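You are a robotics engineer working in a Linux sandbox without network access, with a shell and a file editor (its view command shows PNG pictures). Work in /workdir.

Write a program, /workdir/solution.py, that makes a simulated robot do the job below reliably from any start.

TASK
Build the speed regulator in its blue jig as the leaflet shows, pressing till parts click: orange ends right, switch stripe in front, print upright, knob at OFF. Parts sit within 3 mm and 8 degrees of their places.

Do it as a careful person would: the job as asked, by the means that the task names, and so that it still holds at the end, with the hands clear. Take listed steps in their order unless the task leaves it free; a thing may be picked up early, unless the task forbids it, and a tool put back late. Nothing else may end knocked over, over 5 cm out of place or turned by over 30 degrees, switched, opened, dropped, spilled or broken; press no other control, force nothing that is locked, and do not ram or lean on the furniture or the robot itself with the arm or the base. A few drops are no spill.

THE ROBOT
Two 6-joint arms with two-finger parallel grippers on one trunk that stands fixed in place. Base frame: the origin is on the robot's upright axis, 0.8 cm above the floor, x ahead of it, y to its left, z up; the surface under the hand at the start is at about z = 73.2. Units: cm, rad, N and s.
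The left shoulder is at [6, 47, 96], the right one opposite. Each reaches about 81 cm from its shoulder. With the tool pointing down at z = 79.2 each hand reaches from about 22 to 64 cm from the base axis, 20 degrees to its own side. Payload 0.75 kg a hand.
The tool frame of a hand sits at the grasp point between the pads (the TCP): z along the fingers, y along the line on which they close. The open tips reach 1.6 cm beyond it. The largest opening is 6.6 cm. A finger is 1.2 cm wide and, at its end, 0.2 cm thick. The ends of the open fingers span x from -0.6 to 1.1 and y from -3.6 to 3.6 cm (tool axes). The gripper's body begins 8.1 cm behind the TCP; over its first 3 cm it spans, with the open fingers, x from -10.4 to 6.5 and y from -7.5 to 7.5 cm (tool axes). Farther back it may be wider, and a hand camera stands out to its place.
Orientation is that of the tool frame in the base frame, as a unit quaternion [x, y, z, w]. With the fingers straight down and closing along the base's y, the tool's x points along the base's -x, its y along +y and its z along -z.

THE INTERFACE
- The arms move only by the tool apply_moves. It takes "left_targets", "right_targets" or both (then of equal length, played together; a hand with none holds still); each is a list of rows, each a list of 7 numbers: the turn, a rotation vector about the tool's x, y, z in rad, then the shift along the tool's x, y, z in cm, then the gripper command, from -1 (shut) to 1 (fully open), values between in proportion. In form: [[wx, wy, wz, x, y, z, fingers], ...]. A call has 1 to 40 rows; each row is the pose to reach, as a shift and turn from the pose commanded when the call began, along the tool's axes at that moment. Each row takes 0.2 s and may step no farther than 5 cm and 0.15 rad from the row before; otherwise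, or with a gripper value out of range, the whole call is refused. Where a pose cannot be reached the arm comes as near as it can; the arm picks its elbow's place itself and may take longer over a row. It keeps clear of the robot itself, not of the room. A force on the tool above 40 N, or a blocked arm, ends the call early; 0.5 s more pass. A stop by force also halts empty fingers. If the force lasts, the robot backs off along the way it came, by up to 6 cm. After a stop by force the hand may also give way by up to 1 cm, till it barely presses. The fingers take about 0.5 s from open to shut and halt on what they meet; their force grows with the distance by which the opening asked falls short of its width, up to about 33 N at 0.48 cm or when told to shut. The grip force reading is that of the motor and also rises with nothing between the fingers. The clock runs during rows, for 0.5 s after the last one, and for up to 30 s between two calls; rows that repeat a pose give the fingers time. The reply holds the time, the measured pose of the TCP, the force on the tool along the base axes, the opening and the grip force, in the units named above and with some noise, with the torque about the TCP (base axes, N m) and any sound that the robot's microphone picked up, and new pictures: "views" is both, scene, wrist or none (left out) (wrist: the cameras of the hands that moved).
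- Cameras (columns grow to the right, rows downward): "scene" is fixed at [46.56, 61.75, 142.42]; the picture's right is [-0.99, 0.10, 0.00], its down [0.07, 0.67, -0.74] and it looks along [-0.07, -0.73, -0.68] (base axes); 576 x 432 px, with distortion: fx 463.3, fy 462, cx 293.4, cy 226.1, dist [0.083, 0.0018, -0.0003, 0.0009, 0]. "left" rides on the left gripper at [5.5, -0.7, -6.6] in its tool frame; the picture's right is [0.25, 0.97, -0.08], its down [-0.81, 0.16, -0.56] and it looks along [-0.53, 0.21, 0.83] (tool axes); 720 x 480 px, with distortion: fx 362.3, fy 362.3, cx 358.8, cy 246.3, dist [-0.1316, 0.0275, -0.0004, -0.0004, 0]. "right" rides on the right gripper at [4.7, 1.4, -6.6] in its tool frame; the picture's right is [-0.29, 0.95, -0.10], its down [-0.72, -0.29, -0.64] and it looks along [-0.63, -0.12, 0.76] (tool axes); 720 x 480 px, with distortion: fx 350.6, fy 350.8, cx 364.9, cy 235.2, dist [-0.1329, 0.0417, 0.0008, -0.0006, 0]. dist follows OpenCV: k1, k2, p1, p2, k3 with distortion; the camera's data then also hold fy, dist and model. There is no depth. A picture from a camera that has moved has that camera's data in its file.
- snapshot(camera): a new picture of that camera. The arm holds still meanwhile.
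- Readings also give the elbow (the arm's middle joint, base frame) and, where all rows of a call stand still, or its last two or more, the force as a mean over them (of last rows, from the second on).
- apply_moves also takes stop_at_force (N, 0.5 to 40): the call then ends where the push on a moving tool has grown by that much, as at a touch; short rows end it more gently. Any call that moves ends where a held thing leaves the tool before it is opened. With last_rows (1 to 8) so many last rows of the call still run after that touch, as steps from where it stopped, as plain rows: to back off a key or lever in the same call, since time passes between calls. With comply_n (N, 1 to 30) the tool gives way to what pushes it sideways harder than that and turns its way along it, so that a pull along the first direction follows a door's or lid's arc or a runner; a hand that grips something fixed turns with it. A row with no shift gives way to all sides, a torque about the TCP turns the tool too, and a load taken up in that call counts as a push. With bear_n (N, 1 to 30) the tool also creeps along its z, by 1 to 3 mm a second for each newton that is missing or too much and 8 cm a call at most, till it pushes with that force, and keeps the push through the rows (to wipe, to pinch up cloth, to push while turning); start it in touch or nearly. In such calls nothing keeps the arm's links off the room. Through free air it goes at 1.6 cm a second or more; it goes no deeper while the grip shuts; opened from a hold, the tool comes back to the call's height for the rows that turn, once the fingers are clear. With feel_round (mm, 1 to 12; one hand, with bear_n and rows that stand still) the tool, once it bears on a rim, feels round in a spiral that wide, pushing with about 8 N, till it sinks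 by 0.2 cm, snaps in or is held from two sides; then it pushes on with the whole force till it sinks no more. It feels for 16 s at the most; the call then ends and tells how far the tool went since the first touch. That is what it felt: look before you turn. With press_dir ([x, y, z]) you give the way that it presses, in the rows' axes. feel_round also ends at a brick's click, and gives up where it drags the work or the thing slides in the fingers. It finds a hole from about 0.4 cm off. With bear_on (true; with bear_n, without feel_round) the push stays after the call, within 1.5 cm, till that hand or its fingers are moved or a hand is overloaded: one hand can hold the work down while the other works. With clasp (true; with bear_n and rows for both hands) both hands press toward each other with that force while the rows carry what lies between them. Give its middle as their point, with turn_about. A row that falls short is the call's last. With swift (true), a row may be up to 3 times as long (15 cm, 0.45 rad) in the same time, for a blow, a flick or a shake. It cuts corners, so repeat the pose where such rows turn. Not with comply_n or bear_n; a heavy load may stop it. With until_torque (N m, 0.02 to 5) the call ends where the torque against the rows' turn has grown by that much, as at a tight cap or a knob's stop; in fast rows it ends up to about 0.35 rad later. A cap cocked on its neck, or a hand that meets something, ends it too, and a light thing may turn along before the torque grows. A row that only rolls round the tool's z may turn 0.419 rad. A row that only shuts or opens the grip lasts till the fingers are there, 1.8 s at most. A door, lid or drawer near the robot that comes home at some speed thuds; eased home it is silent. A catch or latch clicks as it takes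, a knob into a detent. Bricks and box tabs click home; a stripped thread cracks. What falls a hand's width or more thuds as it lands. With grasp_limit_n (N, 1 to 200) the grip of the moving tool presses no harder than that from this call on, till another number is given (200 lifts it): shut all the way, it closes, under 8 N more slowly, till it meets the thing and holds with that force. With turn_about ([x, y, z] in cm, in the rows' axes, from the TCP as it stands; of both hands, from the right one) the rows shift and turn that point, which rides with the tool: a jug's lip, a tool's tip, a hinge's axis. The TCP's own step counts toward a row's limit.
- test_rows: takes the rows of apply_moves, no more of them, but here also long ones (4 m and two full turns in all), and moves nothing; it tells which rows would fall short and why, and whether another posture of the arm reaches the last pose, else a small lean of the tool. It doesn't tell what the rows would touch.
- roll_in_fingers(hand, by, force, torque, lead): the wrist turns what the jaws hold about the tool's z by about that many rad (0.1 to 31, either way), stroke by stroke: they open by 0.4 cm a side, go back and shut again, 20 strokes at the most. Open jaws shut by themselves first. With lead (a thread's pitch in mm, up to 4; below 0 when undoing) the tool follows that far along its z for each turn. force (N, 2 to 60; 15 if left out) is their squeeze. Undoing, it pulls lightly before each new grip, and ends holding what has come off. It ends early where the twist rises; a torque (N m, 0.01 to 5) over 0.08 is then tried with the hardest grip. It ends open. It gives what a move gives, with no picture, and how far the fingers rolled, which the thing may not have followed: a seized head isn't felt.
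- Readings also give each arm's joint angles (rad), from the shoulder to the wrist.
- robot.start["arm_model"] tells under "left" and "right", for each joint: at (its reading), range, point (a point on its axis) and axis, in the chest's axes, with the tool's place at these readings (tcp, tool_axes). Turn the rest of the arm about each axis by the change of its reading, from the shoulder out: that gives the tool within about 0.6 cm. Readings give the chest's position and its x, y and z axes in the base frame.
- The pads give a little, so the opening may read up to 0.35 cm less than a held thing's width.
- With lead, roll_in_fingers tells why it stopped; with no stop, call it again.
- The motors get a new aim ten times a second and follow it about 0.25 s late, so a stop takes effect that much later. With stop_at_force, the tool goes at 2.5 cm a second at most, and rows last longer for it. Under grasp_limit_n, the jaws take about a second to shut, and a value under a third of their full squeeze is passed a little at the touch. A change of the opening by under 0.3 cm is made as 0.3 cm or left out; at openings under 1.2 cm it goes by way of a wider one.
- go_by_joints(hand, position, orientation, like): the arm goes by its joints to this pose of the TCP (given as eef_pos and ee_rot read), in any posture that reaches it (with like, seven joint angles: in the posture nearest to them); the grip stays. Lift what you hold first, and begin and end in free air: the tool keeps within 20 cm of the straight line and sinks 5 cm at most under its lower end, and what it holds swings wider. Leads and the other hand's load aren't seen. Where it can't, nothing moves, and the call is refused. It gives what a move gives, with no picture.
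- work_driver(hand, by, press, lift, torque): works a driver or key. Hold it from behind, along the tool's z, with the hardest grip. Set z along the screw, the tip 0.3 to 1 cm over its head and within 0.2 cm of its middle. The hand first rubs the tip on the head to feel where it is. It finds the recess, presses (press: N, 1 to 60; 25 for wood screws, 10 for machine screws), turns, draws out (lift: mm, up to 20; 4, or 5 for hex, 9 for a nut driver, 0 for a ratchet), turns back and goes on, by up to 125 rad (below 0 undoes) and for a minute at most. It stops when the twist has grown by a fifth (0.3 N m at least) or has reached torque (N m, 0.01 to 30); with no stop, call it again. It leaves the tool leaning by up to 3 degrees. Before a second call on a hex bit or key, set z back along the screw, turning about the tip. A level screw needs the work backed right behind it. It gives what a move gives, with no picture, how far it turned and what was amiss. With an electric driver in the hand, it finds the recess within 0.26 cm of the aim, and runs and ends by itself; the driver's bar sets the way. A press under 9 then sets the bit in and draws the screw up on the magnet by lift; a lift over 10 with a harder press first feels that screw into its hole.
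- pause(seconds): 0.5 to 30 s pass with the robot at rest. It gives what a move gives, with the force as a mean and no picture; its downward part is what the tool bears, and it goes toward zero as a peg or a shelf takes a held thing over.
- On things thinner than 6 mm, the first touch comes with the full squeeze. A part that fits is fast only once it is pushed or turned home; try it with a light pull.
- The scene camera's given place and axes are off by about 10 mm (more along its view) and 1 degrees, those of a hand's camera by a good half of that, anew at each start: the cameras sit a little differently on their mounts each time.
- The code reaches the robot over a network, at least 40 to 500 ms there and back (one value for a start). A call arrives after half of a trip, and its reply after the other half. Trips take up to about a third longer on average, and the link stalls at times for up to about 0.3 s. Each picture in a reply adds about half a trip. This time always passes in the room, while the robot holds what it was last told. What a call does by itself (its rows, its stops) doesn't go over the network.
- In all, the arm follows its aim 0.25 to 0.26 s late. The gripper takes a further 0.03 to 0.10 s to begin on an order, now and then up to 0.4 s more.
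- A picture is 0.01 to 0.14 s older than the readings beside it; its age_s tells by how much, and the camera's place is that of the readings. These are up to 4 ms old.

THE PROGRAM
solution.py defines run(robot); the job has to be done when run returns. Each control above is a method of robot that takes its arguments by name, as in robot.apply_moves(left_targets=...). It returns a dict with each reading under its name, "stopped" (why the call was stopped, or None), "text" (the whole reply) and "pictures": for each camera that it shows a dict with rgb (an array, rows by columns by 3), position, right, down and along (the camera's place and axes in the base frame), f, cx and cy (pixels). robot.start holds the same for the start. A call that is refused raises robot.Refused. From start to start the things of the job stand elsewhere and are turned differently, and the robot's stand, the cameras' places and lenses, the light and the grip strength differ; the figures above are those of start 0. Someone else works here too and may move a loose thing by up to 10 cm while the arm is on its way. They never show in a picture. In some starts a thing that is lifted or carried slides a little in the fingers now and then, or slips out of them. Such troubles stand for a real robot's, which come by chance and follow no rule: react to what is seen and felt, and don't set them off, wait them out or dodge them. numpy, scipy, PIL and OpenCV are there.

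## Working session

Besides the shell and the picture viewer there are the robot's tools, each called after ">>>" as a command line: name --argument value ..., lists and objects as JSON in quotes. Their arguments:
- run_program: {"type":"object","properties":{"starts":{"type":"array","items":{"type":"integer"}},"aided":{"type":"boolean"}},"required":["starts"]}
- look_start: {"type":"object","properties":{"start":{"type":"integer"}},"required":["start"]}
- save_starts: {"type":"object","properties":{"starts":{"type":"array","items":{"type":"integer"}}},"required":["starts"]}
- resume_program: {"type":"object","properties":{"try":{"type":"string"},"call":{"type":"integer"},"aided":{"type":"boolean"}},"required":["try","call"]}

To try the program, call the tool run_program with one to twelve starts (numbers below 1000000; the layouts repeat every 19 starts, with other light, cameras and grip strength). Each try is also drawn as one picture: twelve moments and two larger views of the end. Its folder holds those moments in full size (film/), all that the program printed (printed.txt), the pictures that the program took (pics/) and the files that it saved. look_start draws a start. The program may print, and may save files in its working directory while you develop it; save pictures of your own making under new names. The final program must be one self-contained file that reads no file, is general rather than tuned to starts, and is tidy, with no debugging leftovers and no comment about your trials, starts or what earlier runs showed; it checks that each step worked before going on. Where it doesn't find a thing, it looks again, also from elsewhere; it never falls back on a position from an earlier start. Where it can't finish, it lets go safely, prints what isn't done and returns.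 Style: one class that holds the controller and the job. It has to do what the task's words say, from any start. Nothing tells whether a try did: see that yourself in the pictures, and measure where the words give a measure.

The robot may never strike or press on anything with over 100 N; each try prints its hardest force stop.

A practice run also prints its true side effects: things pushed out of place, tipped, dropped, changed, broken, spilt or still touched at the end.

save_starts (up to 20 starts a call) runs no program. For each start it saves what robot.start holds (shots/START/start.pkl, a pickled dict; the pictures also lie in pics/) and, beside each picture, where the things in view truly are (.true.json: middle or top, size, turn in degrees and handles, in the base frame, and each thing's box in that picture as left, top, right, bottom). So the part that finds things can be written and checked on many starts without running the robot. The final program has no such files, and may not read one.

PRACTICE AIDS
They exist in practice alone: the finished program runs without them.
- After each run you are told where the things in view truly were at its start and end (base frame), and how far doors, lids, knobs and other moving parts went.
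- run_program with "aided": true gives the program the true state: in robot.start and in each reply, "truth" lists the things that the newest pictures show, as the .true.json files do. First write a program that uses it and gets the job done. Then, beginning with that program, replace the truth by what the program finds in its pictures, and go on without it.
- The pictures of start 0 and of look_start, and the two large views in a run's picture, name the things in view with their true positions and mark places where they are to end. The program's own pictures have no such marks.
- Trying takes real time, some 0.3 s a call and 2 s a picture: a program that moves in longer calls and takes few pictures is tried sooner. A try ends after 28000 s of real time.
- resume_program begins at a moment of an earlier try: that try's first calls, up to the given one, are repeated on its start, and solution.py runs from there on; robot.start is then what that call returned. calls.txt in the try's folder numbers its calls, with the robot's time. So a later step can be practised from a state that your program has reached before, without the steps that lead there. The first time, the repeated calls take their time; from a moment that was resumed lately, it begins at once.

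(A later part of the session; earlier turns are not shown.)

```bash
cd /workdir && cat src/d_vision.py src/f_find.py
```

```text
# ---------------------------------------------------------------- fitting shapes to pictures

# Log colour as brightness and two hue axes; shading is less certain than hue, so it counts less.
TONE_AXES = np.array([[0.33, 0.34, 0.33], [0.9, -0.9, 0.0], [0.5, 0.5, -1.0]], np.float32)
SHADOW = 0.65                           # the table beside a thing may be darker by this much


def tone(rgb):
    return np.log(np.asarray(rgb, np.float32) + 25) @ TONE_AXES.T


def as_view(picture):
    rgb = np.asarray(picture["rgb"])[..., :3].astype(np.float32)
    given = np.eye(4)
    given[:3, :3] = Rotation.from_matrix(
        np.array([picture["right"], picture["down"], picture["along"]]).T).as_matrix()
    given[:3, 3] = picture["position"]
    view = Record(rgb=rgb, given=given, blurred={}, size=np.array(rgb.shape[1::-1]),
                  f=np.array([picture["f"], picture.get("fy", picture["f"])]),
                  centre=np.array([picture["cx"], picture["cy"]]),
                  dist=np.array(picture.get("dist", np.zeros(5)), float))
    view.ground = table_tone(view)
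    return view


def blurred(view, sigma):
    if sigma not in view.blurred:
        view.blurred[sigma] = cv2.GaussianBlur(view.rgb, (0, 0), sigma)
    return view.blurred[sigma]


def pixels(view, rays):
    """Pixels of rays (x / z, y / z in the camera's frame)."""
    k1, k2, p1, p2, k3 = view.dist
    x, y = rays[..., 0], rays[..., 1]
    r = np.minimum(x * x + y * y, 3.0)
    return np.stack([x * k + 2 * p1 * x * y + p2 * (r + 2 * x * x),
                     y * k + p1 * (r + 2 * y * y) + 2 * p2 * x * y], -1) * view.f + view.centre


def rays_at(view, uv):
    uv = np.asarray(uv, float)
    rays = (uv - view.centre) / view.f
    for _ in range(12):
        rays = rays + (uv - pixels(view, rays)) / view.f
    return rays


def rays_to(points):
    return points[..., :2] / np.maximum(points[..., 2:], 0.05)


def in_picture(view, rays, margin=3):
    uv = pixels(view, rays)
    return ((uv > margin) & (uv < view.size - 1 - margin)).all(-1)


def colours_at(view, rays, sigma=0.5):
    uv = pixels(view, rays).astype(np.float32)
    flat = uv.reshape(len(uv), -1, 2)
    return cv2.remap(blurred(view, sigma), flat, None, cv2.INTER_LINEAR,
                     borderMode=cv2.BORDER_REPLICATE).reshape(*uv.shape[:-1], 3)


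def smooth_terms(rays):
    x, y = rays[..., 0], rays[..., 1]
    return np.stack([1 + 0 * x, x, y, x * x, x * y, y * y], -1).astype(np.float32)


def table_tone(view):
    """The bare table's tone, which varies smoothly over a picture, as factors of smooth_terms."""
    rays = rays_at(view, np.stack(np.meshgrid(*(np.arange(6, n, 12) for n in view.size)), -1))
    tones, terms = tone(colours_at(view, rays, 2.0)).reshape(-1, 3), smooth_terms(rays).reshape(-1, 6)
    factors = np.zeros((6, 3), np.float32)
    factors[0] = tone(TABLE)
    factors[0] = np.median([factors[0], *tones[(np.abs(tones - factors[0]) < (0.45, 0.16, 0.25)).all(1)]], axis=0)
    tones, level, factors = tones - factors[0], factors, 0 * factors
    for reach in (0.25, 0.18, 0.12, 0.1):
        bare = norm((tones - terms @ factors) * (1, 2, 2)) < reach
        factors = np.linalg.solve(terms[bare].T @ terms[bare] + 3 * np.eye(6), terms[bare].T @ tones[bare])
    return np.float32(level + factors)


def cast(rays, bodies):
    """The first body and face that each ray meets; bodies are (shape, pose in the camera)."""
    depth = np.full(len(rays), np.inf)
    owner, face = np.full(len(rays), -1), np.zeros(len(rays), int)
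    x, y = rays.T
    lines = np.stack([x, y, np.ones(len(rays))])
    for b, (form, T) in enumerate(bodies):
        normals = form.planes[:, :3] @ T[:3, :3].T
        offsets = form.planes[:, 3] + normals @ T[:3, 3]
        seen = rays_to(carry(T, form.corners))
        low = np.minimum.reduceat(seen, form.corner_at[:-1])
        high = np.maximum.reduceat(seen, form.corner_at[:-1])
        near = (x >= low[:, :1]) & (x <= high[:, :1]) & (y >= low[:, 1:]) & (y <= high[:, 1:])
        for k in np.flatnonzero(near.any(1)):
            i = np.flatnonzero(near[k])
            own = slice(form.face_at[k], form.face_at[k + 1])
            slope = normals[own] @ lines[:, i] + 1e-15
            t = offsets[own, None] / slope
            entries = np.where(slope < 0, t, -np.inf)
            enter = entries.max(0)
            hit = (enter < np.where(slope > 0, t, np.inf).min(0)) & (enter > 0) & (enter < depth[i])
            i = i[hit]
            depth[i], owner[i], face[i] = enter[hit], b, own.start + entries[:, hit].argmax(0)
    return owner, face


def shades(owner, face, bodies, up):
    """Expected colour of what rays meet: faces look the darker the less they face upward."""
    colour = np.tile(np.array(TABLE, float), (len(owner), 1))
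    for b, (form, T) in enumerate(bodies):
        f = face[owner == b]
        aside = 1 - np.maximum(form.planes[f, :3] @ (T[:3, :3].T @ up), -0.2)
        colour[owner == b] = form.colours[f] * (1 - aside[:, None] * (0.42, 0.39, 0.43))
    return colour


def outline(view, form, T, others=(), spacing=3.0, most=900):
    """Points on the visible edges of a shape, with the colour step expected across each."""
    f = view.f[0]
    eye = inv(T)[:3, 3]
    normals = form.planes[:, :3]
    facing = normals @ eye > form.planes[:, 3]
    a, b, left, right = form.edges.T
    creased = form.creases & ((normals[left] * normals[right]).sum(1) < 0.88)
    rim = facing[left] != facing[right]
    ahead = carry(T, form.corners)
    seen = rays_to(ahead)
    length = norm(seen[a] - seen[b]) * f * (rim | (creased & facing[left]))
    length *= np.minimum(ahead[a, 2], ahead[b, 2]) > 0.5
    total = np.cumsum(length)
    spacing = max(spacing, total[-1] / (2 * most))
    marks = np.arange(spacing / 2, total[-1], spacing)
    e = np.searchsorted(total, marks)
    back = (total[e] - marks) / length[e]
    za, zb = ahead[a[e], 2], ahead[b[e], 2]
    back = back * zb / (back * zb + (1 - back) * za)
    span = form.corners[b[e]] - form.corners[a[e]]
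    points = form.corners[b[e]] - back[:, None] * span
    sheer = unit(np.cross(points - eye, span))
    across = unit((sheer @ T[:3, :3].T)[:, :2])
    rays = rays_to(carry(T, points))
    bodies = [(form, T), *others]
    probes = np.array([-0.3, 0.3, -1.3, 1.3, -4.0, 4.0]) / f
    owner, face = cast((rays + probes[:, None, None] * across).reshape(-1, 2), bodies)
    tones = tone(shades(owner, face, bodies, view.up)).reshape(6, -1, 3)
    owner, face = owner.reshape(6, -1), face.reshape(6, -1)
    step = (tones[1] + 2 * tones[3] - tones[0] - 2 * tones[2]) / 3
    own = (owner[:2] == 0) & ((face[:2] == left[e]) | (face[:2] == right[e]))
    wide = (face[0] == face[4]) & (face[1] == face[5])
    vague = own.all(0) & wide & (norm(step) < 0.15)
    grazed = ((owner[4] > 0) & (owner[4] != owner[0])) | ((owner[5] > 0) & (owner[5] != owner[1]))
    keep = own.any(0) & ~grazed & (vague | (norm(step) >= 0.15)) & in_picture(view, rays)
    step[vague] = (0.2, 0, 0)
    shadow = SHADOW * (np.float32(owner[2] < 0) - (owner[3] < 0))
    corner = normals[left[e]] + normals[right[e]]
    out = np.where(rim[e, None], sheer * np.sign((sheer * corner).sum(1))[:, None], unit(corner))
    points = points + form.rounding[e, None] * (out - corner)
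    return Record(points=points[keep], across=across[keep], step=step[keep], vague=vague[keep],
                  shadow=shadow[keep], edge=e[keep], back=back[keep], bend=(out - corner)[keep], spacing=spacing,
                  wide=(owner[4] != owner[5])[keep] | wide[keep])


def likeness(seen, line):
    """How well colour steps that are seen agree with those expected along an outline, from 0 to 1."""
    step, shadow = np.repeat(line.step[:, None], seen.shape[1], 1), line.shadow[:, None]
    step[..., 0] += np.clip(seen[..., 0] - step[..., 0], np.minimum(shadow, 0), np.maximum(shadow, 0))
    along = (seen * unit(step)).sum(-1)
    along = np.where(line.vague[:, None], np.abs(along), np.maximum(along, 0))
    return (along / (norm(seen) + 0.02)) ** 3 * np.minimum(along / (0.4 * np.maximum(norm(step), 0.2)), 1)


def edge_offsets(view, line, rays, reach):
    """For each outline point: how far (px) the best matching edge lies across it, and how good it is."""
    pitch = 0.5 if reach <= 4 else 1.0 if reach <= 10 else 2.0
    half = int(reach / pitch) + 3
    t = np.arange(-half, half + 1) * pitch
    along = line.across[:, ::-1] * (1, -1)
    grid = (t[:, None, None] * line.across[:, None, None]
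            + np.array([-1.2, 0, 1.2])[:, None] * along[:, None, None])
    rgb = colours_at(view, rays[:, None, None] + grid / view.f[0], pitch).mean(2)
    tones = tone(rgb)
    wide = np.pad(tones, ((0, 0), (1, 1), (0, 0)), "edge")
    quality = likeness(wide[:, 6:] - wide[:, :-6], line)[:, 1:-1]
    slope = norm(rgb[:, 4:] - rgb[:, :-4])
    before, here, after = slope[:, :-2], slope[:, 1:-1], slope[:, 2:]
    quality = quality * ((here >= before) & (here > after))
    t = t[3:-3]
    best = (quality * np.sqrt(here) * np.exp(-(t / reach) ** 2)).argmax(1)
    i = np.arange(len(rays)), best
    nudge = 0.5 * (after[i] - before[i]) / np.maximum(2 * here[i] - before[i] - after[i], 1e-6)
    return t[best] + np.clip(nudge, -0.5, 0.5) * pitch, quality[i]


def edge_errors(view, line, T, targets):
    """Distances (px) of outline points from their edges, and their change with a motion of the shape."""
    ahead = carry(T, line.points)
    rays = rays_to(ahead)
    pull = np.column_stack([line.across, -(line.across * rays).sum(1)]) * view.f[0] / ahead[:, 2:]
    pull = pull @ T[:3, :3]
    return ((rays - targets) * line.across).sum(1) * view.f[0], np.hstack([np.cross(line.points, pull), pull])


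def refine(view, form, T, prior, others=(), reaches=(8, 5, 3, 2, 2), anchor=None):
    """Fits a shape's pose in the camera to the picture's edges, starting from T.

    prior is the information matrix of the belief that the pose is anchor (T if left out).
    The result holds the pose, the picture's own information and the share of edges found."""
    anchor = T if anchor is None else anchor
    fit = Record(T=T, info=np.zeros((6, 6)), push=np.zeros(6), score=0.0, length=0.0)
    line = drawn = None
    for reach in reaches:
        if line is None or np.abs(rays_to(carry(T, line.points)) - drawn).max() * view.f[0] > 1.5:
            line = outline(view, form, T, others, most=900 if reach <= 4 else 400)
            drawn = rays_to(carry(T, line.points))
        if len(line.points) < 8:
            return Record(T=T, info=np.zeros((6, 6)), push=np.zeros(6), score=0.0, length=0.0)
        rays = rays_to(carry(T, line.points))
        offsets, quality = edge_offsets(view, line, rays, reach)
        targets = rays + offsets[:, None] * line.across / view.f[0]
        trust = quality / (0.25 + 0.06 * np.bincount(line.edge)[line.edge]) * np.where(line.vague, 0.15, 1)
        for width in np.maximum(reach * np.array([0.8, 0.5, 0.3, 0.25]), 0.9):
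            errors, J = edge_errors(view, line, T, targets)
            weights = trust / (1 + (errors / width) ** 2) ** 2 / width ** 2
            fit.info, fit.push = J.T @ (weights[:, None] * J), J.T @ (weights * errors)
            change = -np.linalg.solve(fit.info + prior, fit.push + prior @ to_six(inv(anchor) @ T))
            T = T @ to_pose(change)
            fit.push = fit.push + fit.info @ change
        found = np.minimum(quality * 1.5, 1) * np.exp(-(errors / 1.5) ** 2)
        fit.T, fit.length, fit.line, fit.targets, fit.weights = T, len(found) * line.spacing, line, targets, weights
        fit.score = float(np.average(found, weights=np.minimum(norm(line.step), 0.6)))
    return fit


def evidence(fit, radius):
    """What a fit tells, given the pictures' own faults: errors root @ motion + bias of unit spread.

    Depth comes from the apparent size alone, so it is the least sure, and the more so for small things."""
    ray = np.append(np.zeros(3), inv(fit.T)[:3, 3]) * (0.002 + 0.025 / radius)
    floor = np.linalg.inv(certainty(0.02 / radius, 0.012)) + np.outer(ray, ray)
    blunt = np.linalg.inv(np.eye(6) + fit.info @ floor / 2) / 2
    values, vectors = np.linalg.eigh(blunt @ fit.info)
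    values = np.sqrt(np.maximum(values, 1e-6))
    return values[:, None] * vectors.T, vectors.T @ blunt @ fit.push / values


def shifts(view, form, T, reach, others=(), count=2):
    """The best few placements of a shape within reach (px) of T in the picture, as (score, pose)."""
    line = outline(view, form, T, others, most=160)
    if len(line.points) < 8:
        return []
    extent = np.ptp(rays_to(carry(T, line.points)), axis=0).max() * view.f[0]
    pitch = 1.0 if extent < 40 and reach < 15 else 2.0 if extent < 130 and reach < 50 else 4.0
    ticks = np.arange(-int(reach / pitch), int(reach / pitch) + 1) * pitch / view.f[0]
    moves = np.stack(np.meshgrid(ticks, ticks), -1).reshape(-1, 2)
    rays = rays_to(carry(T, line.points))[:, None] + moves
    side = line.across[:, None] * (0.5 + pitch) / view.f[0]
    seen = tone(colours_at(view, rays + side, pitch / 2)) - tone(colours_at(view, rays - side, pitch / 2))
    scores = np.average(likeness(seen, line), axis=0,
                        weights=np.minimum(norm(line.step), 0.6) * (0.3 + line.wide))
    table = scores.reshape(len(ticks), -1)
    peaks = np.flatnonzero(table == cv2.dilate(table, np.ones((5, 5))))
    depth = carry(T, line.points)[:, 2].mean()
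    return [(scores[k], slide(*moves[k] * depth) @ T) for k in peaks[np.argsort(-scores[peaks])[:count]]]


# ---------------------------------------------------------------- finding things in a picture
# Here a view also holds camera (its pose in the base frame) and blinds (the bodies that only hide others).

BENCH = np.stack(np.meshgrid(np.arange(22, 80, 0.3), np.arange(-56, 56, 0.3), [0.0]), -1)[:, :, 0]
AREA_WEIGHTS = np.float32([0.4, 1, 1])          # over whole faces, light and shade count less than across edges


def against_table(rgb):
    return (tone(rgb) - tone(TABLE)) * AREA_WEIGHTS


def backdrop(view, rays, blur, known):
    """For a grid of rays: the tone against the table's, its square beyond what known things explain,
    and whether the blinds leave them free."""
    seen = (tone(colours_at(view, rays, blur)) - smooth_terms(np.clip(rays, -1.5, 1.5)) @ view.ground) * AREA_WEIGHTS
    bodies = [*view.blinds, *known]
    inside = in_picture(view, rays) & (norm(rays) < 1.7)
    owner, face = cast(rays[inside], bodies)
    rest, free = seen.copy(), inside.copy()
    rest[inside] -= against_table(shades(owner, face, bodies, view.up))
    free[inside] = (owner < 0) | (owner >= len(view.blinds))
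    return seen, np.square(rest).sum(-1), cv2.erode(np.float32(free), np.ones((3, 3)))


def stencil(view, form, T, rays, others=()):
    """How a shape should look along a grid of rays: its tones, where it is, and a rim round that."""
    bodies = [(form, T), *others]
    owner, face = cast(rays.reshape(-1, 2), bodies)
    own = np.float32(owner == 0).reshape(rays.shape[:2])
    tones = against_table(shades(owner, face, bodies, view.up)).reshape(*own.shape, 3)
    return tones * own[..., None], own, cv2.dilate(own, np.ones((7, 7))) - own


def blur_for(pixels_apart):
    return 0.5 if pixels_apart < 1.6 else 1.0 if pixels_apart < 3.2 else 2.0


def spots(view, thing, level, known, count):
    """The likeliest places of a thing on the bench: its colours there and not round about."""
    points = BENCH + (0, 0, level + 1)
    seen, rest, free = backdrop(view, rays_to(carry(inv(view.camera), points)), 1.0, known)
    free *= unit(view.camera[:3, 3] - points)[..., 2] > 0.5
    colours = np.unique(thing.form.colours, axis=0) if thing.name in ("board", "switch") else thing.form.colours[:1]
    off = np.min([np.square(seen - against_table(0.85 * c)).sum(-1) for c in colours], 0)
    alike, clutter = np.maximum((rest - off) / (rest + off + 0.01), 0), np.clip(rest / 0.05 - 0.5, 0, 1)

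    def total(values, size):
        return cv2.boxFilter(values * free, -1, (int(size / 0.6) * 2 + 1,) * 2, normalize=False)

    width, inner = np.sqrt(thing.size[0] * thing.size[1]), 2 * thing.radius + 1.5
    score = (total(alike, width) / (int(width / 0.6) * 2 + 1) ** 2
             - 0.7 * (total(clutter, inner + 4) - total(clutter, inner) + 10)
             / (total(1, inner + 4) - total(1, inner) + 10))
    peaks = np.flatnonzero((score == cv2.dilate(score, np.ones((int(width / 0.3) * 2 + 5,) * 2))) & (score > 0.05))
    return points.reshape(-1, 3)[peaks[np.argsort(-score.ravel()[peaks])[:count]]]


def resting(form, face, heading, place):
    """The pose of a shape that lies on that face, turned to heading, with its middle over place."""
    T = spin(z=heading) @ face
    corners = carry(T, form.corners)
    middle = carry(T, form.solids[0].corners.mean(0))
    return slide(*(place - (middle[0], middle[1], corners[:, 2].min()))) @ T


def placements(view, thing, spot, poses, known):
    """Slides each of the poses (base frame) about over the spot; the best of each as (score, pose)."""
    pitch = max(thing.radius, 0.8 * thing.height) / 15
    ticks = np.arange(-31, 32) * pitch
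    points = spot + np.stack(np.meshgrid(ticks, ticks, [0.0]), -1)[:, :, 0]
    eye = inv(view.camera)
    rays = rays_to(carry(eye, points))
    seen, rest, free = backdrop(view, rays, blur_for(pitch * view.f[0] / norm(carry(eye, spot))), known)
    layers = np.dstack([seen * free[..., None], (rest - np.square(seen).sum(-1)) * free])
    found = []
    for W in poses:
        tones, own, rim = stencil(view, thing.form, eye @ W, rays[8:-8, 8:-8])
        gain = (cv2.matchTemplate(layers, np.dstack([2 * tones, own]), cv2.TM_CCORR)
                - cv2.matchTemplate(free, np.square(tones).sum(-1), cv2.TM_CCORR))
        score = gain / (cv2.matchTemplate(rest * free, own + rim, cv2.TM_CCORR) + 0.1 * np.square(tones).sum() + 1e-3)
        i, j = np.unravel_index(score.argmax(), score.shape)
        found.append((score[i, j], slide((j - 8) * pitch, (i - 8) * pitch) @ W))
    return found


def rays_over(view, form, T, count):
    """A grid of rays that covers a shape, and the blur that suits it."""
    seen = rays_to(carry(T, form.corners))
    low, high = np.clip(seen.min(0), -1.4, 1.3), np.clip(seen.max(0), -1.3, 1.4)
    pitch = np.sqrt(np.prod(high - low)) / count
    ticks = [np.arange(a - 3 * pitch, b + 3 * pitch, pitch) for a, b in zip(low, high)]
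    return np.stack(np.meshgrid(*ticks), -1), blur_for(pitch * view.f[0])


def agreement(view, form, T, known):
    """The share of what is unexplained in and round a shape's outline that the shape explains,
    and the share of the shape that is in sight."""
    rays, blur = rays_over(view, form, T, 30)
    seen, rest, free = backdrop(view, rays, blur, known)
    whole = stencil(view, form, T, rays)[1].sum()
    tones, own, rim = stencil(view, form, T, rays, known)
    gain = ((rest - np.square(seen - tones).sum(-1)) * own * free).sum()
    return gain / ((rest * (own + rim) * free).sum() + 1e-3), (own * free).sum() / max(whole, 1)


def best_turn(view, form, T, turns, known=()):
    """Of turns that leave the outline the same, the one whose markings match, and by how much it wins."""
    rays, blur = rays_over(view, form, T, 60)
    seen, _, free = backdrop(view, rays, blur, ())
    drawn = [stencil(view, form, T @ turn, rays, known) for turn in turns]
    inside = (cv2.erode(np.min([own for _, own, _ in drawn], 0), np.ones((3, 3))) * free) > 0
    if inside.sum() < 50:
        return turns[0], 0.0
    looks = np.array([cv2.GaussianBlur(tones, (0, 0), 0.7)[inside] for tones, _, _ in drawn]) / AREA_WEIGHTS
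    errors = seen[inside] / AREA_WEIGHTS - looks
    errors = np.square(errors - np.median(errors, axis=(0, 1))).sum((1, 2))
    best = errors.argmin()
    apart = np.square(looks - looks[best]).sum((1, 2))
    rivals = apart >= 0.6 * apart.max()
    return turns[best], ((errors - errors[best]) / (apart + 0.5))[rivals].min()


def print_on_top(view, part, T, others):
    """Whether the top of a part at T bears print: from 1 (plainly) over 0 (can't tell) to -1 (plainly not)."""
    ticks = np.linspace(-0.33, 0.33, 17)
    points = carry(T, np.stack(np.meshgrid(ticks, ticks, [1.0]), -1).reshape(-1, 3) * part.size)
    rays, middle = rays_to(points), points.mean(0)
    shown = in_picture(view, rays) & (cast(rays, [(part.form, T), *others])[0] == 0)
    if not shown.all() or norm(middle) > 19 or T[:3, 2] @ unit(middle) > -0.3:
        return 0.0
    green = np.log(colours_at(view, rays, 0.7)[:, 1] + 25).reshape(17, 17)
    ink = np.maximum((green - np.median(green)) * np.sign(part.form.colours[-1, 1] - part.form.colours[0, 1]), 0)
    contrast = np.abs(ink - cv2.GaussianBlur(ink, (7, 7), 2))[3:-3, 3:-3].mean()
    return np.clip(2 * np.log(contrast / 0.019 + 0.01), -1, 1)


def unmoved(view, earlier, form, T):
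    """Whether the print and edges within a shape at T show where they did in an earlier picture."""
    rays = rays_over(view, form, T, 80)[0]
    rays = rays[cv2.erode(stencil(view, form, T, rays, view.blinds)[1], np.ones((5, 5))) > 0]
    around = np.array([(1, 0), (0, 1), (-1, 0), (0, -1)])

    def slopes(picture, move):
        brightness = tone(colours_at(picture, rays[:, None] + (move + around) / view.f, 0.7))[..., 0]
        return unit(np.clip(brightness[:, :2] - brightness[:, 2:], -0.3, 0.3).ravel())

    moves = np.array(list(itertools.product(np.arange(-4.2, 4.3, 0.7), repeat=2)))
    alike = np.array([slopes(view, move) for move in moves]) @ slopes(earlier, 0)
    DRIFT[:] = *moves[alike.argmax()], alike.max()
    return alike.max() > 0.3 and norm(moves[alike.argmax()]) < 1.7


DRIFT = [0, 0, 0]


def perches(view, thing, spot, known):
    """Where a thing seen at a spot 1 cm over the table may rest: the spot as far over that, and whether askew."""
    ray = view.camera[:3, 3] - spot
    steps = spot + np.arange(7, -0.1, -0.2)[:, None] * ray / ray[2]
    met = steps[distances(steps, [(form, view.camera @ T) for form, T in known], -np.inf) < 0.25]
    racked = [(spot + RACK_HEIGHT * ray / ray[2], False)] if thing.racked else []
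    return [(spot, False), *racked, *((point + ray / ray[2], True) for point in met[:1])]


def search(view, thing, level, known, faces):
    """Fits of a thing, lying on one of the faces, at its likeliest places in a picture."""
    eye, others, fits = inv(view.camera), [*view.blinds, *known], []
    slant, step = (0.4, np.pi / 8) if thing.small else (0.2, np.pi / 12)
    tilts = [spin(x * slant, y * slant) for x, y in ((0, 0), (1, 0), (-1, 0), (0, 1), (0, -1))]
    for spot in spots(view, thing, level, known, 3):
        found = []
        for (perch, askew), (face, span) in itertools.product(perches(view, thing, spot, known), faces):
            poses = [resting(thing.form, tilt @ face, heading, perch - UP)
                     for heading in np.arange(0, span - 0.01, step) for tilt in (tilts if askew else tilts[:1])]
            placed = sorted(placements(view, thing, perch, poses, known), key=lambda f: -f[0])
            found += [(score, W, askew) for score, W in placed[:2 + askew]]
        for score, W, askew in found:
            if score > max(0.15, 0.75 * max(f[0] for f in found)):
                near = thing.radius * view.f[0] > 20 * norm(carry(eye, spot))
                fit = refine(view, thing.form, eye @ W, level_certainty(W, slant if askew else 0.05, 0.4, 2, 0.7),
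                             others, (5, 3, 2, 2) if not near else (8, 5, 3, 2) if thing.small else (14, 8, 8, 5, 3, 2))
                fit.agreement, fit.shown = agreement(view, thing.form, fit.T, known)
                fit.view, fit.W = view, view.camera @ fit.T
                fit.merit = fit.score * max(fit.agreement, 0) * min(2 * fit.shown, 1) * (0.9 if askew else 1)
                fits.append(fit)
    return fits


def level_certainty(W, tilt, heading, place, height):
    """Information matrix, in its own frame, of a pose W that is known thus along the base's axes."""
    A = np.kron(np.eye(2), W[:3, :3])
    return A.T @ certainty(np.array([tilt, tilt, heading]), np.array([place, place, height])) @ A


def find_fingers(view, opening, mount):
    """The fingers' pose in their hand's camera, which sits near mount."""
    form, told = fingers(opening), inv(mount)
    starts = sorted((s for z in np.arange(-1.5, 1.6, 0.3) for s in shifts(view, form, slide(z=z) @ told, 60, count=1)),
                    key=lambda s: -s[0])
    return max((refine(view, form, T, certainty(0.006, 0.4), reaches=(14, 8, 5, 3, 2), anchor=told)
                for _, T in starts[:2]), key=lambda fit: fit.score)


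def paper_map(view):
    """The picture at a quarter of its size: 1 where it shows paper, -1 where it shows the bare table."""
    rays = rays_at(view, np.stack(np.meshgrid(*(np.arange(0, n, 4) for n in view.size)), -1))
    seen = tone(colours_at(view, rays, 2.0)) - smooth_terms(rays) @ view.ground
    paper = (seen[..., 0] > -0.25) & (np.abs(seen[..., 1] - 0.27) < 0.17) & (np.abs(seen[..., 2] - 0.1) < 0.22)
    return np.float32(paper) - (norm(seen * (1, 2, 2)) < 0.17)


def leaflet_scores(view, places, level):
    """How well a picture bears out the leaflet at each (x, y, heading): paper on it, table next to it."""
    on = [(x, 0.5 * z, z) for x in np.linspace(-20.3, 20.3, 15) for z in (0.5, 2, 5, 10)]
    off = [(x, y, 0) for x in np.linspace(-20, 20, 15) for y in (-0.6, -2)]
    off += [(x, 0.5 * z, z) for x in (-24, -21.8, 21.8, 24) for z in (0.5, 2, 5)]
    x, y, z = np.array(on + off).T
    cos, sin = np.cos(places[:, 2:]), np.sin(places[:, 2:])
    points = np.stack([places[:, :1] + cos * x - sin * y, places[:, 1:2] + sin * x + cos * y, level + z + 0 * cos], -1)
    uv = np.float32(pixels(view, rays_to(carry(inv(view.camera), points))) / 4)
    return cv2.remap(view.paper, uv, None, cv2.INTER_LINEAR) @ np.repeat([1, -0.7], [len(on), len(off)])


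def find_leaflet(views, level, near, reach):
    """The leaflet's x, y and heading within reach of near."""
    ticks = np.array(list(itertools.product(np.linspace(-1, 1, 17), repeat=3)))
    for share in (1, 0.15):
        places = near + ticks * reach * share
        scores = sum(leaflet_scores(view, places, level) for view in views) - norm(ticks)
        near = places[scores.argmax()]
    return near
```

```bash
cd /workdir && cat dev/dbg.py dev/drops.py dev/rec.py dev/sm.sh dev/st.py dev/ed.py
```

```text
# ---- dev: tracing
import sys as _sys
def _f(v,n=2): return '['+' '.join(('%.*f'%(n,x)).replace('0.','.') if abs(x)<1 and n else '%.*f'%(n,x) for x in np.ravel(v))+']'
def _six(T): s=to_six(T) if np.ndim(T)==2 else T; return _f(np.degrees(s[:3]),1)+_f(s[3:])
MERITS=[]; _search=search
def search(*a):
    r=_search(*a); MERITS.extend(f.merit for f in r); return r
class Traced(RegulatorBuilder):
    out=None; cur=None; rng=None; dropped=(); hook=None; keeping=True; ramp=None; ended=False
    def say(s,*a):
        if s.out is None: s.out=open('trace.txt','w')
        print(s.robot.n,*a,file=s.out,flush=True)
    def rel(s,arm):
        p=arm.held or s.cur
        if p and s.things[p.base].frame:
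            if arm.held: o=s.off_seat(p); return _six(o) if norm(o[3:5])<3 else 'z %.2f'%(s.where(p)[2,3]-s.level())
            t=carry(inv(s.where(s.things[p.base])@p.seat)@s.tool(arm),TIP)
            if norm(t[:2])<6: return 'tip'+_f(t)
        return 'tipz %.2f'%(carry(s.tool(arm),TIP)[2]-s.level())
    def send(s,arm,aims,opening=None):
        p=arm.held; who=_sys._getframe(1).f_code.co_name
        if DROPS and p and who=='follow' and p.name not in s.dropped and len(s.dropped)<DROPS[1]:
            if s.rng is None: s.rng=np.random.default_rng(int(1e4*abs(np.sum(s.robot.start['pictures']['left']['position']))))
            hit=np.flatnonzero(s.rng.random(len(aims))<DROPS[0].get(p.name[:2],0))
            if len(hit):
                s.dropped=s.dropped+(p.name,); r=min(hit[0],32); aims=list(aims[:r+3]); aims+=aims[-1:]*(r+8-len(aims))
                R=s.robot; call=R.__getattr__('apply_moves')
                def loose(**kw):
                    for row in list(kw.values())[0][r:r+5]: row[6]=min(2*(p.width+.8)/OPEN-1,1)
                    return call(**kw)
                R.apply_moves=loose; super().send(arm,aims,opening); del R.apply_moves
                s.say('   !! TESTDROP row',r,s.rel(arm),'w',arm.width); return False
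        if s.robot.n>1100 and not s.ended: s.ended=True; raise RuntimeError('dev limit')
        t0=carry(s.tool(arm),TIP); ok=super().send(arm,aims,opening); rep=s.robot.last
        extra={k:v for k,v in rep.items() if not k.startswith(('left','right','chest','time_s','stopped','text','truth','pictures','stops so far'))}
        if extra or rep['stopped']: s.say('   !!',rep['stopped'],extra,'w',arm.width)
        who=_sys._getframe(1).f_code.co_name
        if who=='press': s.ramp.append('%.0f/%.2f'%(norm(arm.force),carry(s.tool(arm),TIP)[2]-s.z0))
        elif who not in('follow','relax'): s.say('   ',who,s.rel(arm),_f(carry(s.tool(arm),TIP)-t0) if who=='nudge' else '','F',_f(arm.force,0),'w',arm.width)
        return ok
    def press(s,arm,*a):
        s.ramp=[]; s.z0=carry(s.tool(arm),TIP)[2]; r=super().press(arm,*a); s.say('  press',s.work.clicked,' '.join(s.ramp).replace('0.','.'),s.rel(arm),_f(arm.force,0)); return r
    def track(s,view,thing):
        thing.fit=None; T0=s.seen_from(view.shot,thing.frame)[0]; r=super().track(view,thing); f=thing.fit
        if f and s.cur: s.say('  track' if thing is s.cur or not r or norm(to_six(inv(T0)@f.T)[3:5])>.12 else '  .track',thing.name[:6],r,'%.2f %.2f %.2f'%(f.score,f.agreement,f.shown),_six(inv(T0)@f.T))
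        if s.hook: s.hook(view,thing,T0,r)
        return r
    def track_load(s,view):
        arm=view.shot.arm; p=arm.held; H=p.in_hand; p.fit=None; DRIFT[2]=0; r=super().track_load(view); T0=inv(arm.mount)@H
        s.say('  load' if r else '  SLID',*(('%.2f'%p.fit.score,_six(inv(T0)@p.fit.T),'->',_six(inv(H)@p.in_hand)) if p.fit else ()),_f(DRIFT,1) if DRIFT[2] else '')
        if not p.fit: p.fit=Record(T=T0,score=1)
        if s.hook: s.hook(view,p,T0,r)
        return r
    def read_markings(s,view,thing,T):
        fr=thing.frame; r=super().read_markings(view,thing,T)
        if s.cur and (not r or fr is not thing.frame): s.say('  marks',r,_f([x[1] for x in thing.prints[-len(thing.rolls):]],1),'turned' if fr is not thing.frame else '')
        return r
    def find(s,thing,views,*a,**k):
        del MERITS[:]; r=super().find(thing,views,*a,**k); s.merit=max(MERITS,default=0); s.say(' find' if s.cur or not r else ' .find',thing.name[:6],r,'%.2f'%s.merit,s.lies(thing) if r else ''); return r
    def lies(s,t):
        W=s.where(t); return 'at'+_f(carry(W,(0,0,t.height/2))-s.level()*UP)+' up'+_f(W[2,:3])+' z'+_f(W[:2,2])+' yaw %.0f'%np.degrees(yaw_of(W))
    def examine(s,part):
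        s.keep(); s.cur=part; super().examine(part); s.say(' EXAMINED',s.lies(part) if part.frame else 'lost',s.true(part))
    def hunt(s,part):
        s.keep(); s.cur=part; super().hunt(part)
    def true(s,t):
        for n,v in s.robot.truth.items():
            if t.name in n: return 'TRUE'+_f(np.array(v['centre'])-(0,0,s.level()),1)+' yaw %s tilt %s'%(v.get('yaw'),v.get('tilt'))
        return ''
    def assemble(s,part):
        if part.state=='fitted': return
        try: super().assemble(part)
        except Exception: _tb.print_exc(file=_sys.stdout); s.say('GIVEUP'); raise
    def survey(s):
        if s.jig.frame: return
        super().survey(); s.say('survey level %.2f'%s.level(),'jig',_six(s.where(s.jig)),'leaflet',_f(s.leaflet))
    def keep(s):
        for t in s.things.values(): t.gripped=None
        if s.keeping: _pk.dump({k:v for k,v in vars(s).items() if k not in('robot','out')},open('state_%d.pkl'%s.robot.n,'wb'))
    def plan(s,part,*a):
        s.keep(); s.cur=part; p=super().plan(part,*a)
        if not p: return s.say('NO PLAN',part.name,s.lies(part))
        W=s.where(part); a=p.hold.T
        s.say('PLAN',part.name,s.lies(part),p.arm.name,'cost %.1f w %.1f lean %.0f'%(p.cost,p.hold.width,np.degrees(np.arcsin((W@a)[2,0]))),'seat' if p.stop is None else 'stop '+_f(p.stop[:2,3],0)+' up'+_f(p.stop[2,:3])); return p
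    def press_home(s,part):
        s.keep(); s.cur=part; p=s.push_for(part); s.say('PUSH',part.name,p and p.arm.name,p and 'lean %.0f'%np.degrees(np.arcsin(p.hold.T[2,0]))); return super().press_home(part)
    def holding(s,arm):
        p=arm.held; r=super().holding(arm)
        if p and not r: s.say('  DROPPED',p.name)
        return r
    def check(s,arm,part):
        r=super().check(arm,part); s.say(' CHECK',part.name,r,part.clicked,_six(s.off_seat(part)) if part.state!='lost' else 'lost'); return r
    def descend(s,arm,goal,point,*a,**k):
        n=s.robot.n; r=super().descend(arm,goal,point,*a,**k); s.say('  descend x%d'%(s.robot.n-n),'' if r else 'BLOCKED',_f(carry(s.tool(arm),point)-carry(goal,point))); return r
RESUME=None
DROPS=None
def run(robot):
    t=_tm.time(); R=Recorder(robot)
    if RESUME:
        b=Traced.__new__(Traced); vars(b).update(_pk.load(open(RESUME[0]+'/state_%d.pkl'%RESUME[1],'rb'))); b.robot=R; R.n=RESUME[1]; R.start=_pk.load(open(RESUME[0]+'/log.pkl','rb'))[2]
        R.start['pictures']={h:dict(c,rgb=cv2.imdecode(c['rgb'],1)) for h,c in R.start['pictures'].items()}
        for k in PARTS: vars(b.things[k.name]).update(vars(k))
    else: b=Traced(R)
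    try: b.build()
    finally: print('real %.0f cpu %.0f clicks %d'%(_tm.time()-t,_tm.process_time(),sum(t.clicked for t in b.things.values())))
DROPS=(dict(ye=.008,re=.008,bl=.008,sw=.008,kn=.01,co=.005,bo=.003,ba=.003),4)
# ---- dev: record replies
import pickle as _pk, time as _tm, traceback as _tb
np.set_printoptions(precision=3, suppress=True, linewidth=170)
class Recorder:
    def __init__(s, robot):
        s.r=robot; s.start=robot.start; s.Refused=robot.Refused; s.f=open('log.pkl','wb'); s.n=0; s.keep('start',{},robot.start); s.truth={}
    def keep(s,name,kw,rep):
        r=dict(rep); r['pictures']={h:dict(c,rgb=cv2.imencode('.png',c['rgb'])[1]) for h,c in rep.get('pictures',{}).items()}
        _pk.dump((name,kw,r),s.f); s.f.flush(); s.last=rep
    def __getattr__(s,name):
        def call(**kw):
            rep=getattr(s.r,name)(**kw); s.n+=1; s.keep(name,kw,rep)
            for t in rep.get('truth') or []: s.truth[t['name']]=t
            return rep
        return call
#!/bin/bash
# sm.sh RUNPREFIX: one-line-per-event summary of troubles
for d in /workdir/runs/$1_*; do echo "== $(basename $d) $(tail -1 $d/printed.txt | cut -c1-90)"; awk '/PLAN/{p=$3} /SLID|DROP|BLOCK|PUSH| find|stopped|pop|thud|lost/{ if($2=="SLID"&&last==p"SLID") next; last=p $2; print p": "substr($0,1,125)} /PLAN/{last=""}' $d/trace.txt | head -${2:-12}; done
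"""helper: a builder (current source) at a saved state of a run, replaying from there"""
from eng2 import *
def at_state(r,n):
    R=Replay(r); b=RegulatorBuilder.__new__(RegulatorBuilder)
    vars(b).update(pickle.load(open(rundir(r)+'/state_%d.pkl'%n,'rb'))); b.robot=R; R.n=n
    for k in (JIG,*PARTS): vars(b.things[k.name]).update(vars(k)); vars(b.things[k.name]).setdefault("false_finds",[])
    b.jig,*b.parts=b.things.values(); vars(b).setdefault("work",None)
    return b
def pic_at(b,n):
    R=b.robot
    for k in range(1,n):
        if R.L[k][0]=='apply_moves':
            for a in b.arms:
                if a.name+'_targets' in R.L[k][1]: a.last=k
    for a in b.arms:
        if hasattr(a,'last'): rep=R.L[a.last][2]; a.q=read_joints(a.geo,rep,a.name); a.width=rep[a.name+'_grip_width']
    R.n=n-1; hand=R.L[n][1]['camera']
    return b.picture(b.arms[hand=='right'])
def sub(p,*pairs):
    p='/workdir/'+(p if '/' in p else 'src/'+p)+'.py'; s=open(p).read()
    for a,b in zip(pairs[::2],pairs[1::2]):
        assert s.count(a)==1,(p,a,s.count(a)); s=s.replace(a,b)
    open(p,'w').write(s)
def redef(p,name,new):
    """replaces the function or method of that name"""
    import re
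    p='/workdir/'+(p if '/' in p else 'src/'+p)+'.py'; s=open(p).read()
    m=re.search(r'^( *)def %s\(.*\n(?:\n*\1 .*\n)*'%name,s,re.M); assert m,name
    end=m.end()
    if not new: end+=len(re.match(r'\n*',s[end:]).group())
    open(p,'w').write(s[:m.start()]+new.lstrip('\n')+s[end:])
```

```bash
cd /workdir && grep -nE "TESTDROP|EXAMINED|SLID|DROP|BLOCK|CHECK|PUSH|PLAN| find|stopped|GIVEUP" runs/026_start232/trace.txt | cut -c1-190 | sed -n 1,140p
```

```text
11:22 PLAN backplate at[40.37 18.81 .78] up[-.00 -.00 1.00] z[.00 -.00] yaw -60 left cost 5.6 w 5.6 lean 28 seat
30:48  CHECK backplate None False [1.2 1.4 .0][.04 .07 -.03]
31:48 PLAN board at[60.96 22.48 2.17] up[.00 -.00 1.00] z[.00 .00] yaw -92 left cost 7.8 w 1.0 lean 8 stop [32 2] up[-.00 .00 1.00]
32:50 PLAN board at[60.96 22.48 2.17] up[.00 -.00 1.00] z[.00 .00] yaw -92 left cost 7.9 w 2.2 lean 16 stop [39 10] up[-.00 .00 1.00]
46:72 PLAN board at[39.53 9.94 .95] up[-.00 .00 1.00] z[-.00 -.00] yaw -150 right cost 4.8 w 2.2 lean 32 seat
69:100  CHECK board None False [-.3 .0 .4][-.04 .05 .03]
70:100 PLAN yellow capacitor at[48.93 -8.73 .76] up[-.00 -.00 1.00] z[-.00 .00] yaw 54 right cost 5.2 w 2.0 lean 0 stop [28 5] up[-.00 -.00 1.00]
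91:120 PLAN yellow capacitor at[28.35 5.14 .76] up[-.00 -.00 1.00] z[-.00 .00] yaw 90 left cost 2.8 w 2.0 lean 20 seat
98:131    !! TESTDROP row 11 z 4.88 w 0.0
99:132   DROPPED yellow capacitor
104:134  find yellow True 0.70 at[39.76 5.07 .76] up[.00 -.00 1.00] z[-.00 .00] yaw 44
109:136  find yellow False 0.77 
110:136  EXAMINED at[39.75 5.07 .76] up[.00 -.00 1.00] z[-.00 .00] yaw 44 TRUE[39.1 5.3 .7] yaw 44.0 tilt 0
111:136 PLAN yellow capacitor at[39.75 5.07 .76] up[.00 -.00 1.00] z[-.00 .00] yaw 44 left cost 2.8 w 2.0 lean 20 seat
139:159  CHECK yellow capacitor None True [-.1 -.2 .1][-.01 -.00 .00]
140:159 PLAN red capacitor at[66.33 -16.97 .86] up[.00 -.00 1.00] z[-.00 -.00] yaw 83 right cost 8.0 w 0.9 lean 32 stop [31 15] up[-.00 -.00 1.00]
154:180 PLAN red capacitor at[30.75 14.81 .86] up[-.00 -.00 1.00] z[.00 .00] yaw 150 left cost 3.5 w 2.0 lean 24 seat
165:194    !! TESTDROP row 4 [.7 -.4 .1][.31 .28 1.03] w 1.89
166:194   descend x1 BLOCKED [.28 -.32 .28]
167:196   SLID 0.70 [-.9 12.4 -.4][-.03 .07 -.45] -> [-.4 12.2 -.2][-.03 .05 -.46] [-4.2 -.7 .2]
170:198   SLID 0.90 [.1 -10.8 .5][.25 -.02 -.19] -> [.1 -9.4 .5][.20 -.02 -.05] [-.7 3.5 .2]
173:200   SLID 0.89 [-.0 -.3 .2][.01 -.00 -.13] -> [.0 .6 .1][-.02 -.00 .02] [.0 3.5 .2]
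179:206 PLAN red capacitor at[43.22 7.50 .86] up[-.00 -.00 1.00] z[-.00 -.00] yaw -150 left cost 3.6 w 2.0 lean 24 seat
209:231  CHECK red capacitor None True [1.2 -.4 .6][.01 -.08 -.03]
210:231 PLAN blue capacitor at[33.22 -11.98 .96] up[.00 .00 1.00] z[.00 -.00] yaw 60 right cost 9.8 w 2.0 lean 4 stop [28 2] up[.00 -.00 1.00]
228:251 PLAN blue capacitor at[28.17 2.35 .96] up[-.00 -.00 1.00] z[-.00 -.00] yaw 30 left cost 9.5 w 1.1 lean 4 stop [28 25] up[-.00 -.00 1.00]
243:273 PLAN blue capacitor at[28.12 24.98 .96] up[-.00 .00 1.00] z[.00 .00] yaw 0 left cost 9.5 w 2.0 lean 4 stop [33 28] up[-.00 .00 1.00]
250:284    !! TESTDROP row 7 z 2.73 w 0.0
251:285   DROPPED blue capacitor
255:287  find blue c True 0.75 at[29.90 27.05 .55] up[-1.00 -.00 -.00] z[-.94 .33] yaw 161
260:289  find blue c False 0.84 
261:289  EXAMINED at[29.89 27.04 .55] up[-1.00 -.00 -.00] z[-.94 .34] yaw 160 TRUE[29.1 27.2 .5] yaw 161.0 tilt 90
262:289 PLAN blue capacitor at[29.89 27.04 .55] up[-1.00 -.00 -.00] z[-.94 .34] yaw 160 left cost 49.1 w 2.0 lean 4 stop [41 13] up[-1.00 .00 -.00]
283:311  find blue c False 0.82 
284:311  EXAMINED at[40.65 12.53 .55] up[-1.00 -.00 -.00] z[-.49 -.87] yaw -119 TRUE[40.0 12.8 .5] yaw -119.0 tilt 90
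285:311 PLAN blue capacitor at[40.65 12.53 .55] up[-1.00 -.00 -.00] z[-.49 -.87] yaw -119 right cost 14.6 w 2.0 lean -40 stop [28 17] up[-.17 .00 .99]
306:335  find blue c False 0.80 
307:335  EXAMINED at[28.49 17.59 .96] up[.00 .00 1.00] z[.00 -.00] yaw 89 TRUE[27.8 17.7 .9] yaw 90.0 tilt 0
308:335 PLAN blue capacitor at[28.49 17.59 .96] up[.00 .00 1.00] z[.00 -.00] yaw 89 left cost 9.3 w 2.0 lean 4 stop [33 28] up[-.00 -.00 1.00]
322:354 PLAN blue capacitor at[33.29 27.38 .96] up[-.00 -.00 1.00] z[.00 -.00] yaw 149 left cost 9.2 w 2.0 lean 4 stop [33 28] up[-.00 -.00 1.00]
339:374 PLAN blue capacitor at[33.16 27.43 .96] up[-.00 -.00 1.00] z[-.00 -.00] yaw 150 left cost 9.2 w 2.0 lean 4 stop [33 28] up[-.00 -.00 1.00]
356:393 PLAN blue capacitor at[32.95 27.57 .96] up[-.00 -.00 1.00] z[-.00 -.00] yaw 150 left cost 9.2 w 2.0 lean 4 stop [33 28] up[-.00 -.00 1.00]
372:411 PLAN blue capacitor at[33.16 27.47 .96] up[-.00 -.00 1.00] z[-.00 -.00] yaw 150 left cost 9.2 w 2.0 lean 4 stop [33 28] up[-.00 -.00 1.00]
389:430 PLAN blue capacitor at[33.11 27.40 .96] up[-.00 -.00 1.00] z[-.00 -.00] yaw 150 left cost 9.3 w 2.0 lean 4 stop [33 28] up[-.00 -.00 1.00]
406:449 PLAN blue capacitor at[33.12 27.44 .96] up[-.00 -.00 1.00] z[-.00 -.00] yaw 150 left cost 9.3 w 2.0 lean 4 stop [33 28] up[-.00 -.00 1.00]
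423:468 PLAN blue capacitor at[33.18 27.48 .96] up[-.00 -.00 1.00] z[-.00 .00] yaw 149 left cost 9.3 w 2.0 lean 4 stop [33 28] up[-.00 -.00 1.00]
440:488 PLAN blue capacitor at[33.16 27.57 .96] up[-.00 -.00 1.00] z[.00 -.00] yaw 150 left cost 9.3 w 2.0 lean 4 stop [33 28] up[-.00 -.00 1.00]
457:507 PLAN blue capacitor at[32.97 27.53 .96] up[-.00 -.00 1.00] z[.00 .00] yaw 150 left cost 9.3 w 2.0 lean 4 stop [33 28] up[-.00 -.00 1.00]
474:526 PLAN blue capacitor at[33.21 27.38 .96] up[-.00 .00 1.00] z[.00 -.00] yaw 150 left cost 9.3 w 2.0 lean 4 stop [33 28] up[-.00 .00 1.00]
491:545 PLAN blue capacitor at[33.12 27.53 .96] up[-.00 .00 1.00] z[.00 -.00] yaw 150 left cost 9.3 w 2.0 lean 4 stop [33 28] up[-.00 .00 1.00]
508:564 PLAN blue capacitor at[32.97 27.32 .96] up[-.00 .00 1.00] z[-.00 .00] yaw 150 left cost 9.3 w 2.0 lean 4 stop [33 28] up[-.00 .00 1.00]
525:583 PLAN blue capacitor at[33.14 27.48 .96] up[-.00 -.00 1.00] z[.00 .00] yaw 150 left cost 9.3 w 2.0 lean 4 stop [33 28] up[-.00 -.00 1.00]
541:602 PLAN blue capacitor at[32.91 27.65 .96] up[-.00 -.00 1.00] z[.00 .00] yaw 150 left cost 9.3 w 2.0 lean 4 stop [33 28] up[-.00 -.00 1.00]
558:621 PLAN blue capacitor at[33.33 27.36 .96] up[-.00 -.00 1.00] z[-.00 .00] yaw 150 left cost 9.3 w 2.0 lean 4 stop [33 28] up[-.00 -.00 1.00]
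575:640 PLAN blue capacitor at[33.03 27.36 .96] up[-.00 -.00 1.00] z[.00 -.00] yaw 150 left cost 9.3 w 2.0 lean 4 stop [33 28] up[-.00 -.00 1.00]
592:660 PLAN blue capacitor at[33.15 27.39 .96] up[-.00 -.00 1.00] z[.00 .00] yaw 150 left cost 9.3 w 2.0 lean 4 stop [33 27] up[-.00 -.00 1.00]
609:679 PLAN blue capacitor at[33.08 27.49 .96] up[-.00 -.00 1.00] z[.00 -.00] yaw 150 left cost 9.3 w 2.0 lean 4 stop [33 28] up[-.00 -.00 1.00]
626:699 PLAN blue capacitor at[32.91 27.48 .96] up[-.00 .00 1.00] z[.00 -.00] yaw 150 left cost 9.3 w 2.0 lean 4 stop [33 28] up[-.00 .00 1.00]
643:718 PLAN blue capacitor at[33.14 27.35 .96] up[-.00 -.00 1.00] z[.00 .00] yaw 150 left cost 9.3 w 2.0 lean 4 stop [33 27] up[-.00 -.00 1.00]
660:737 GIVEUP
```

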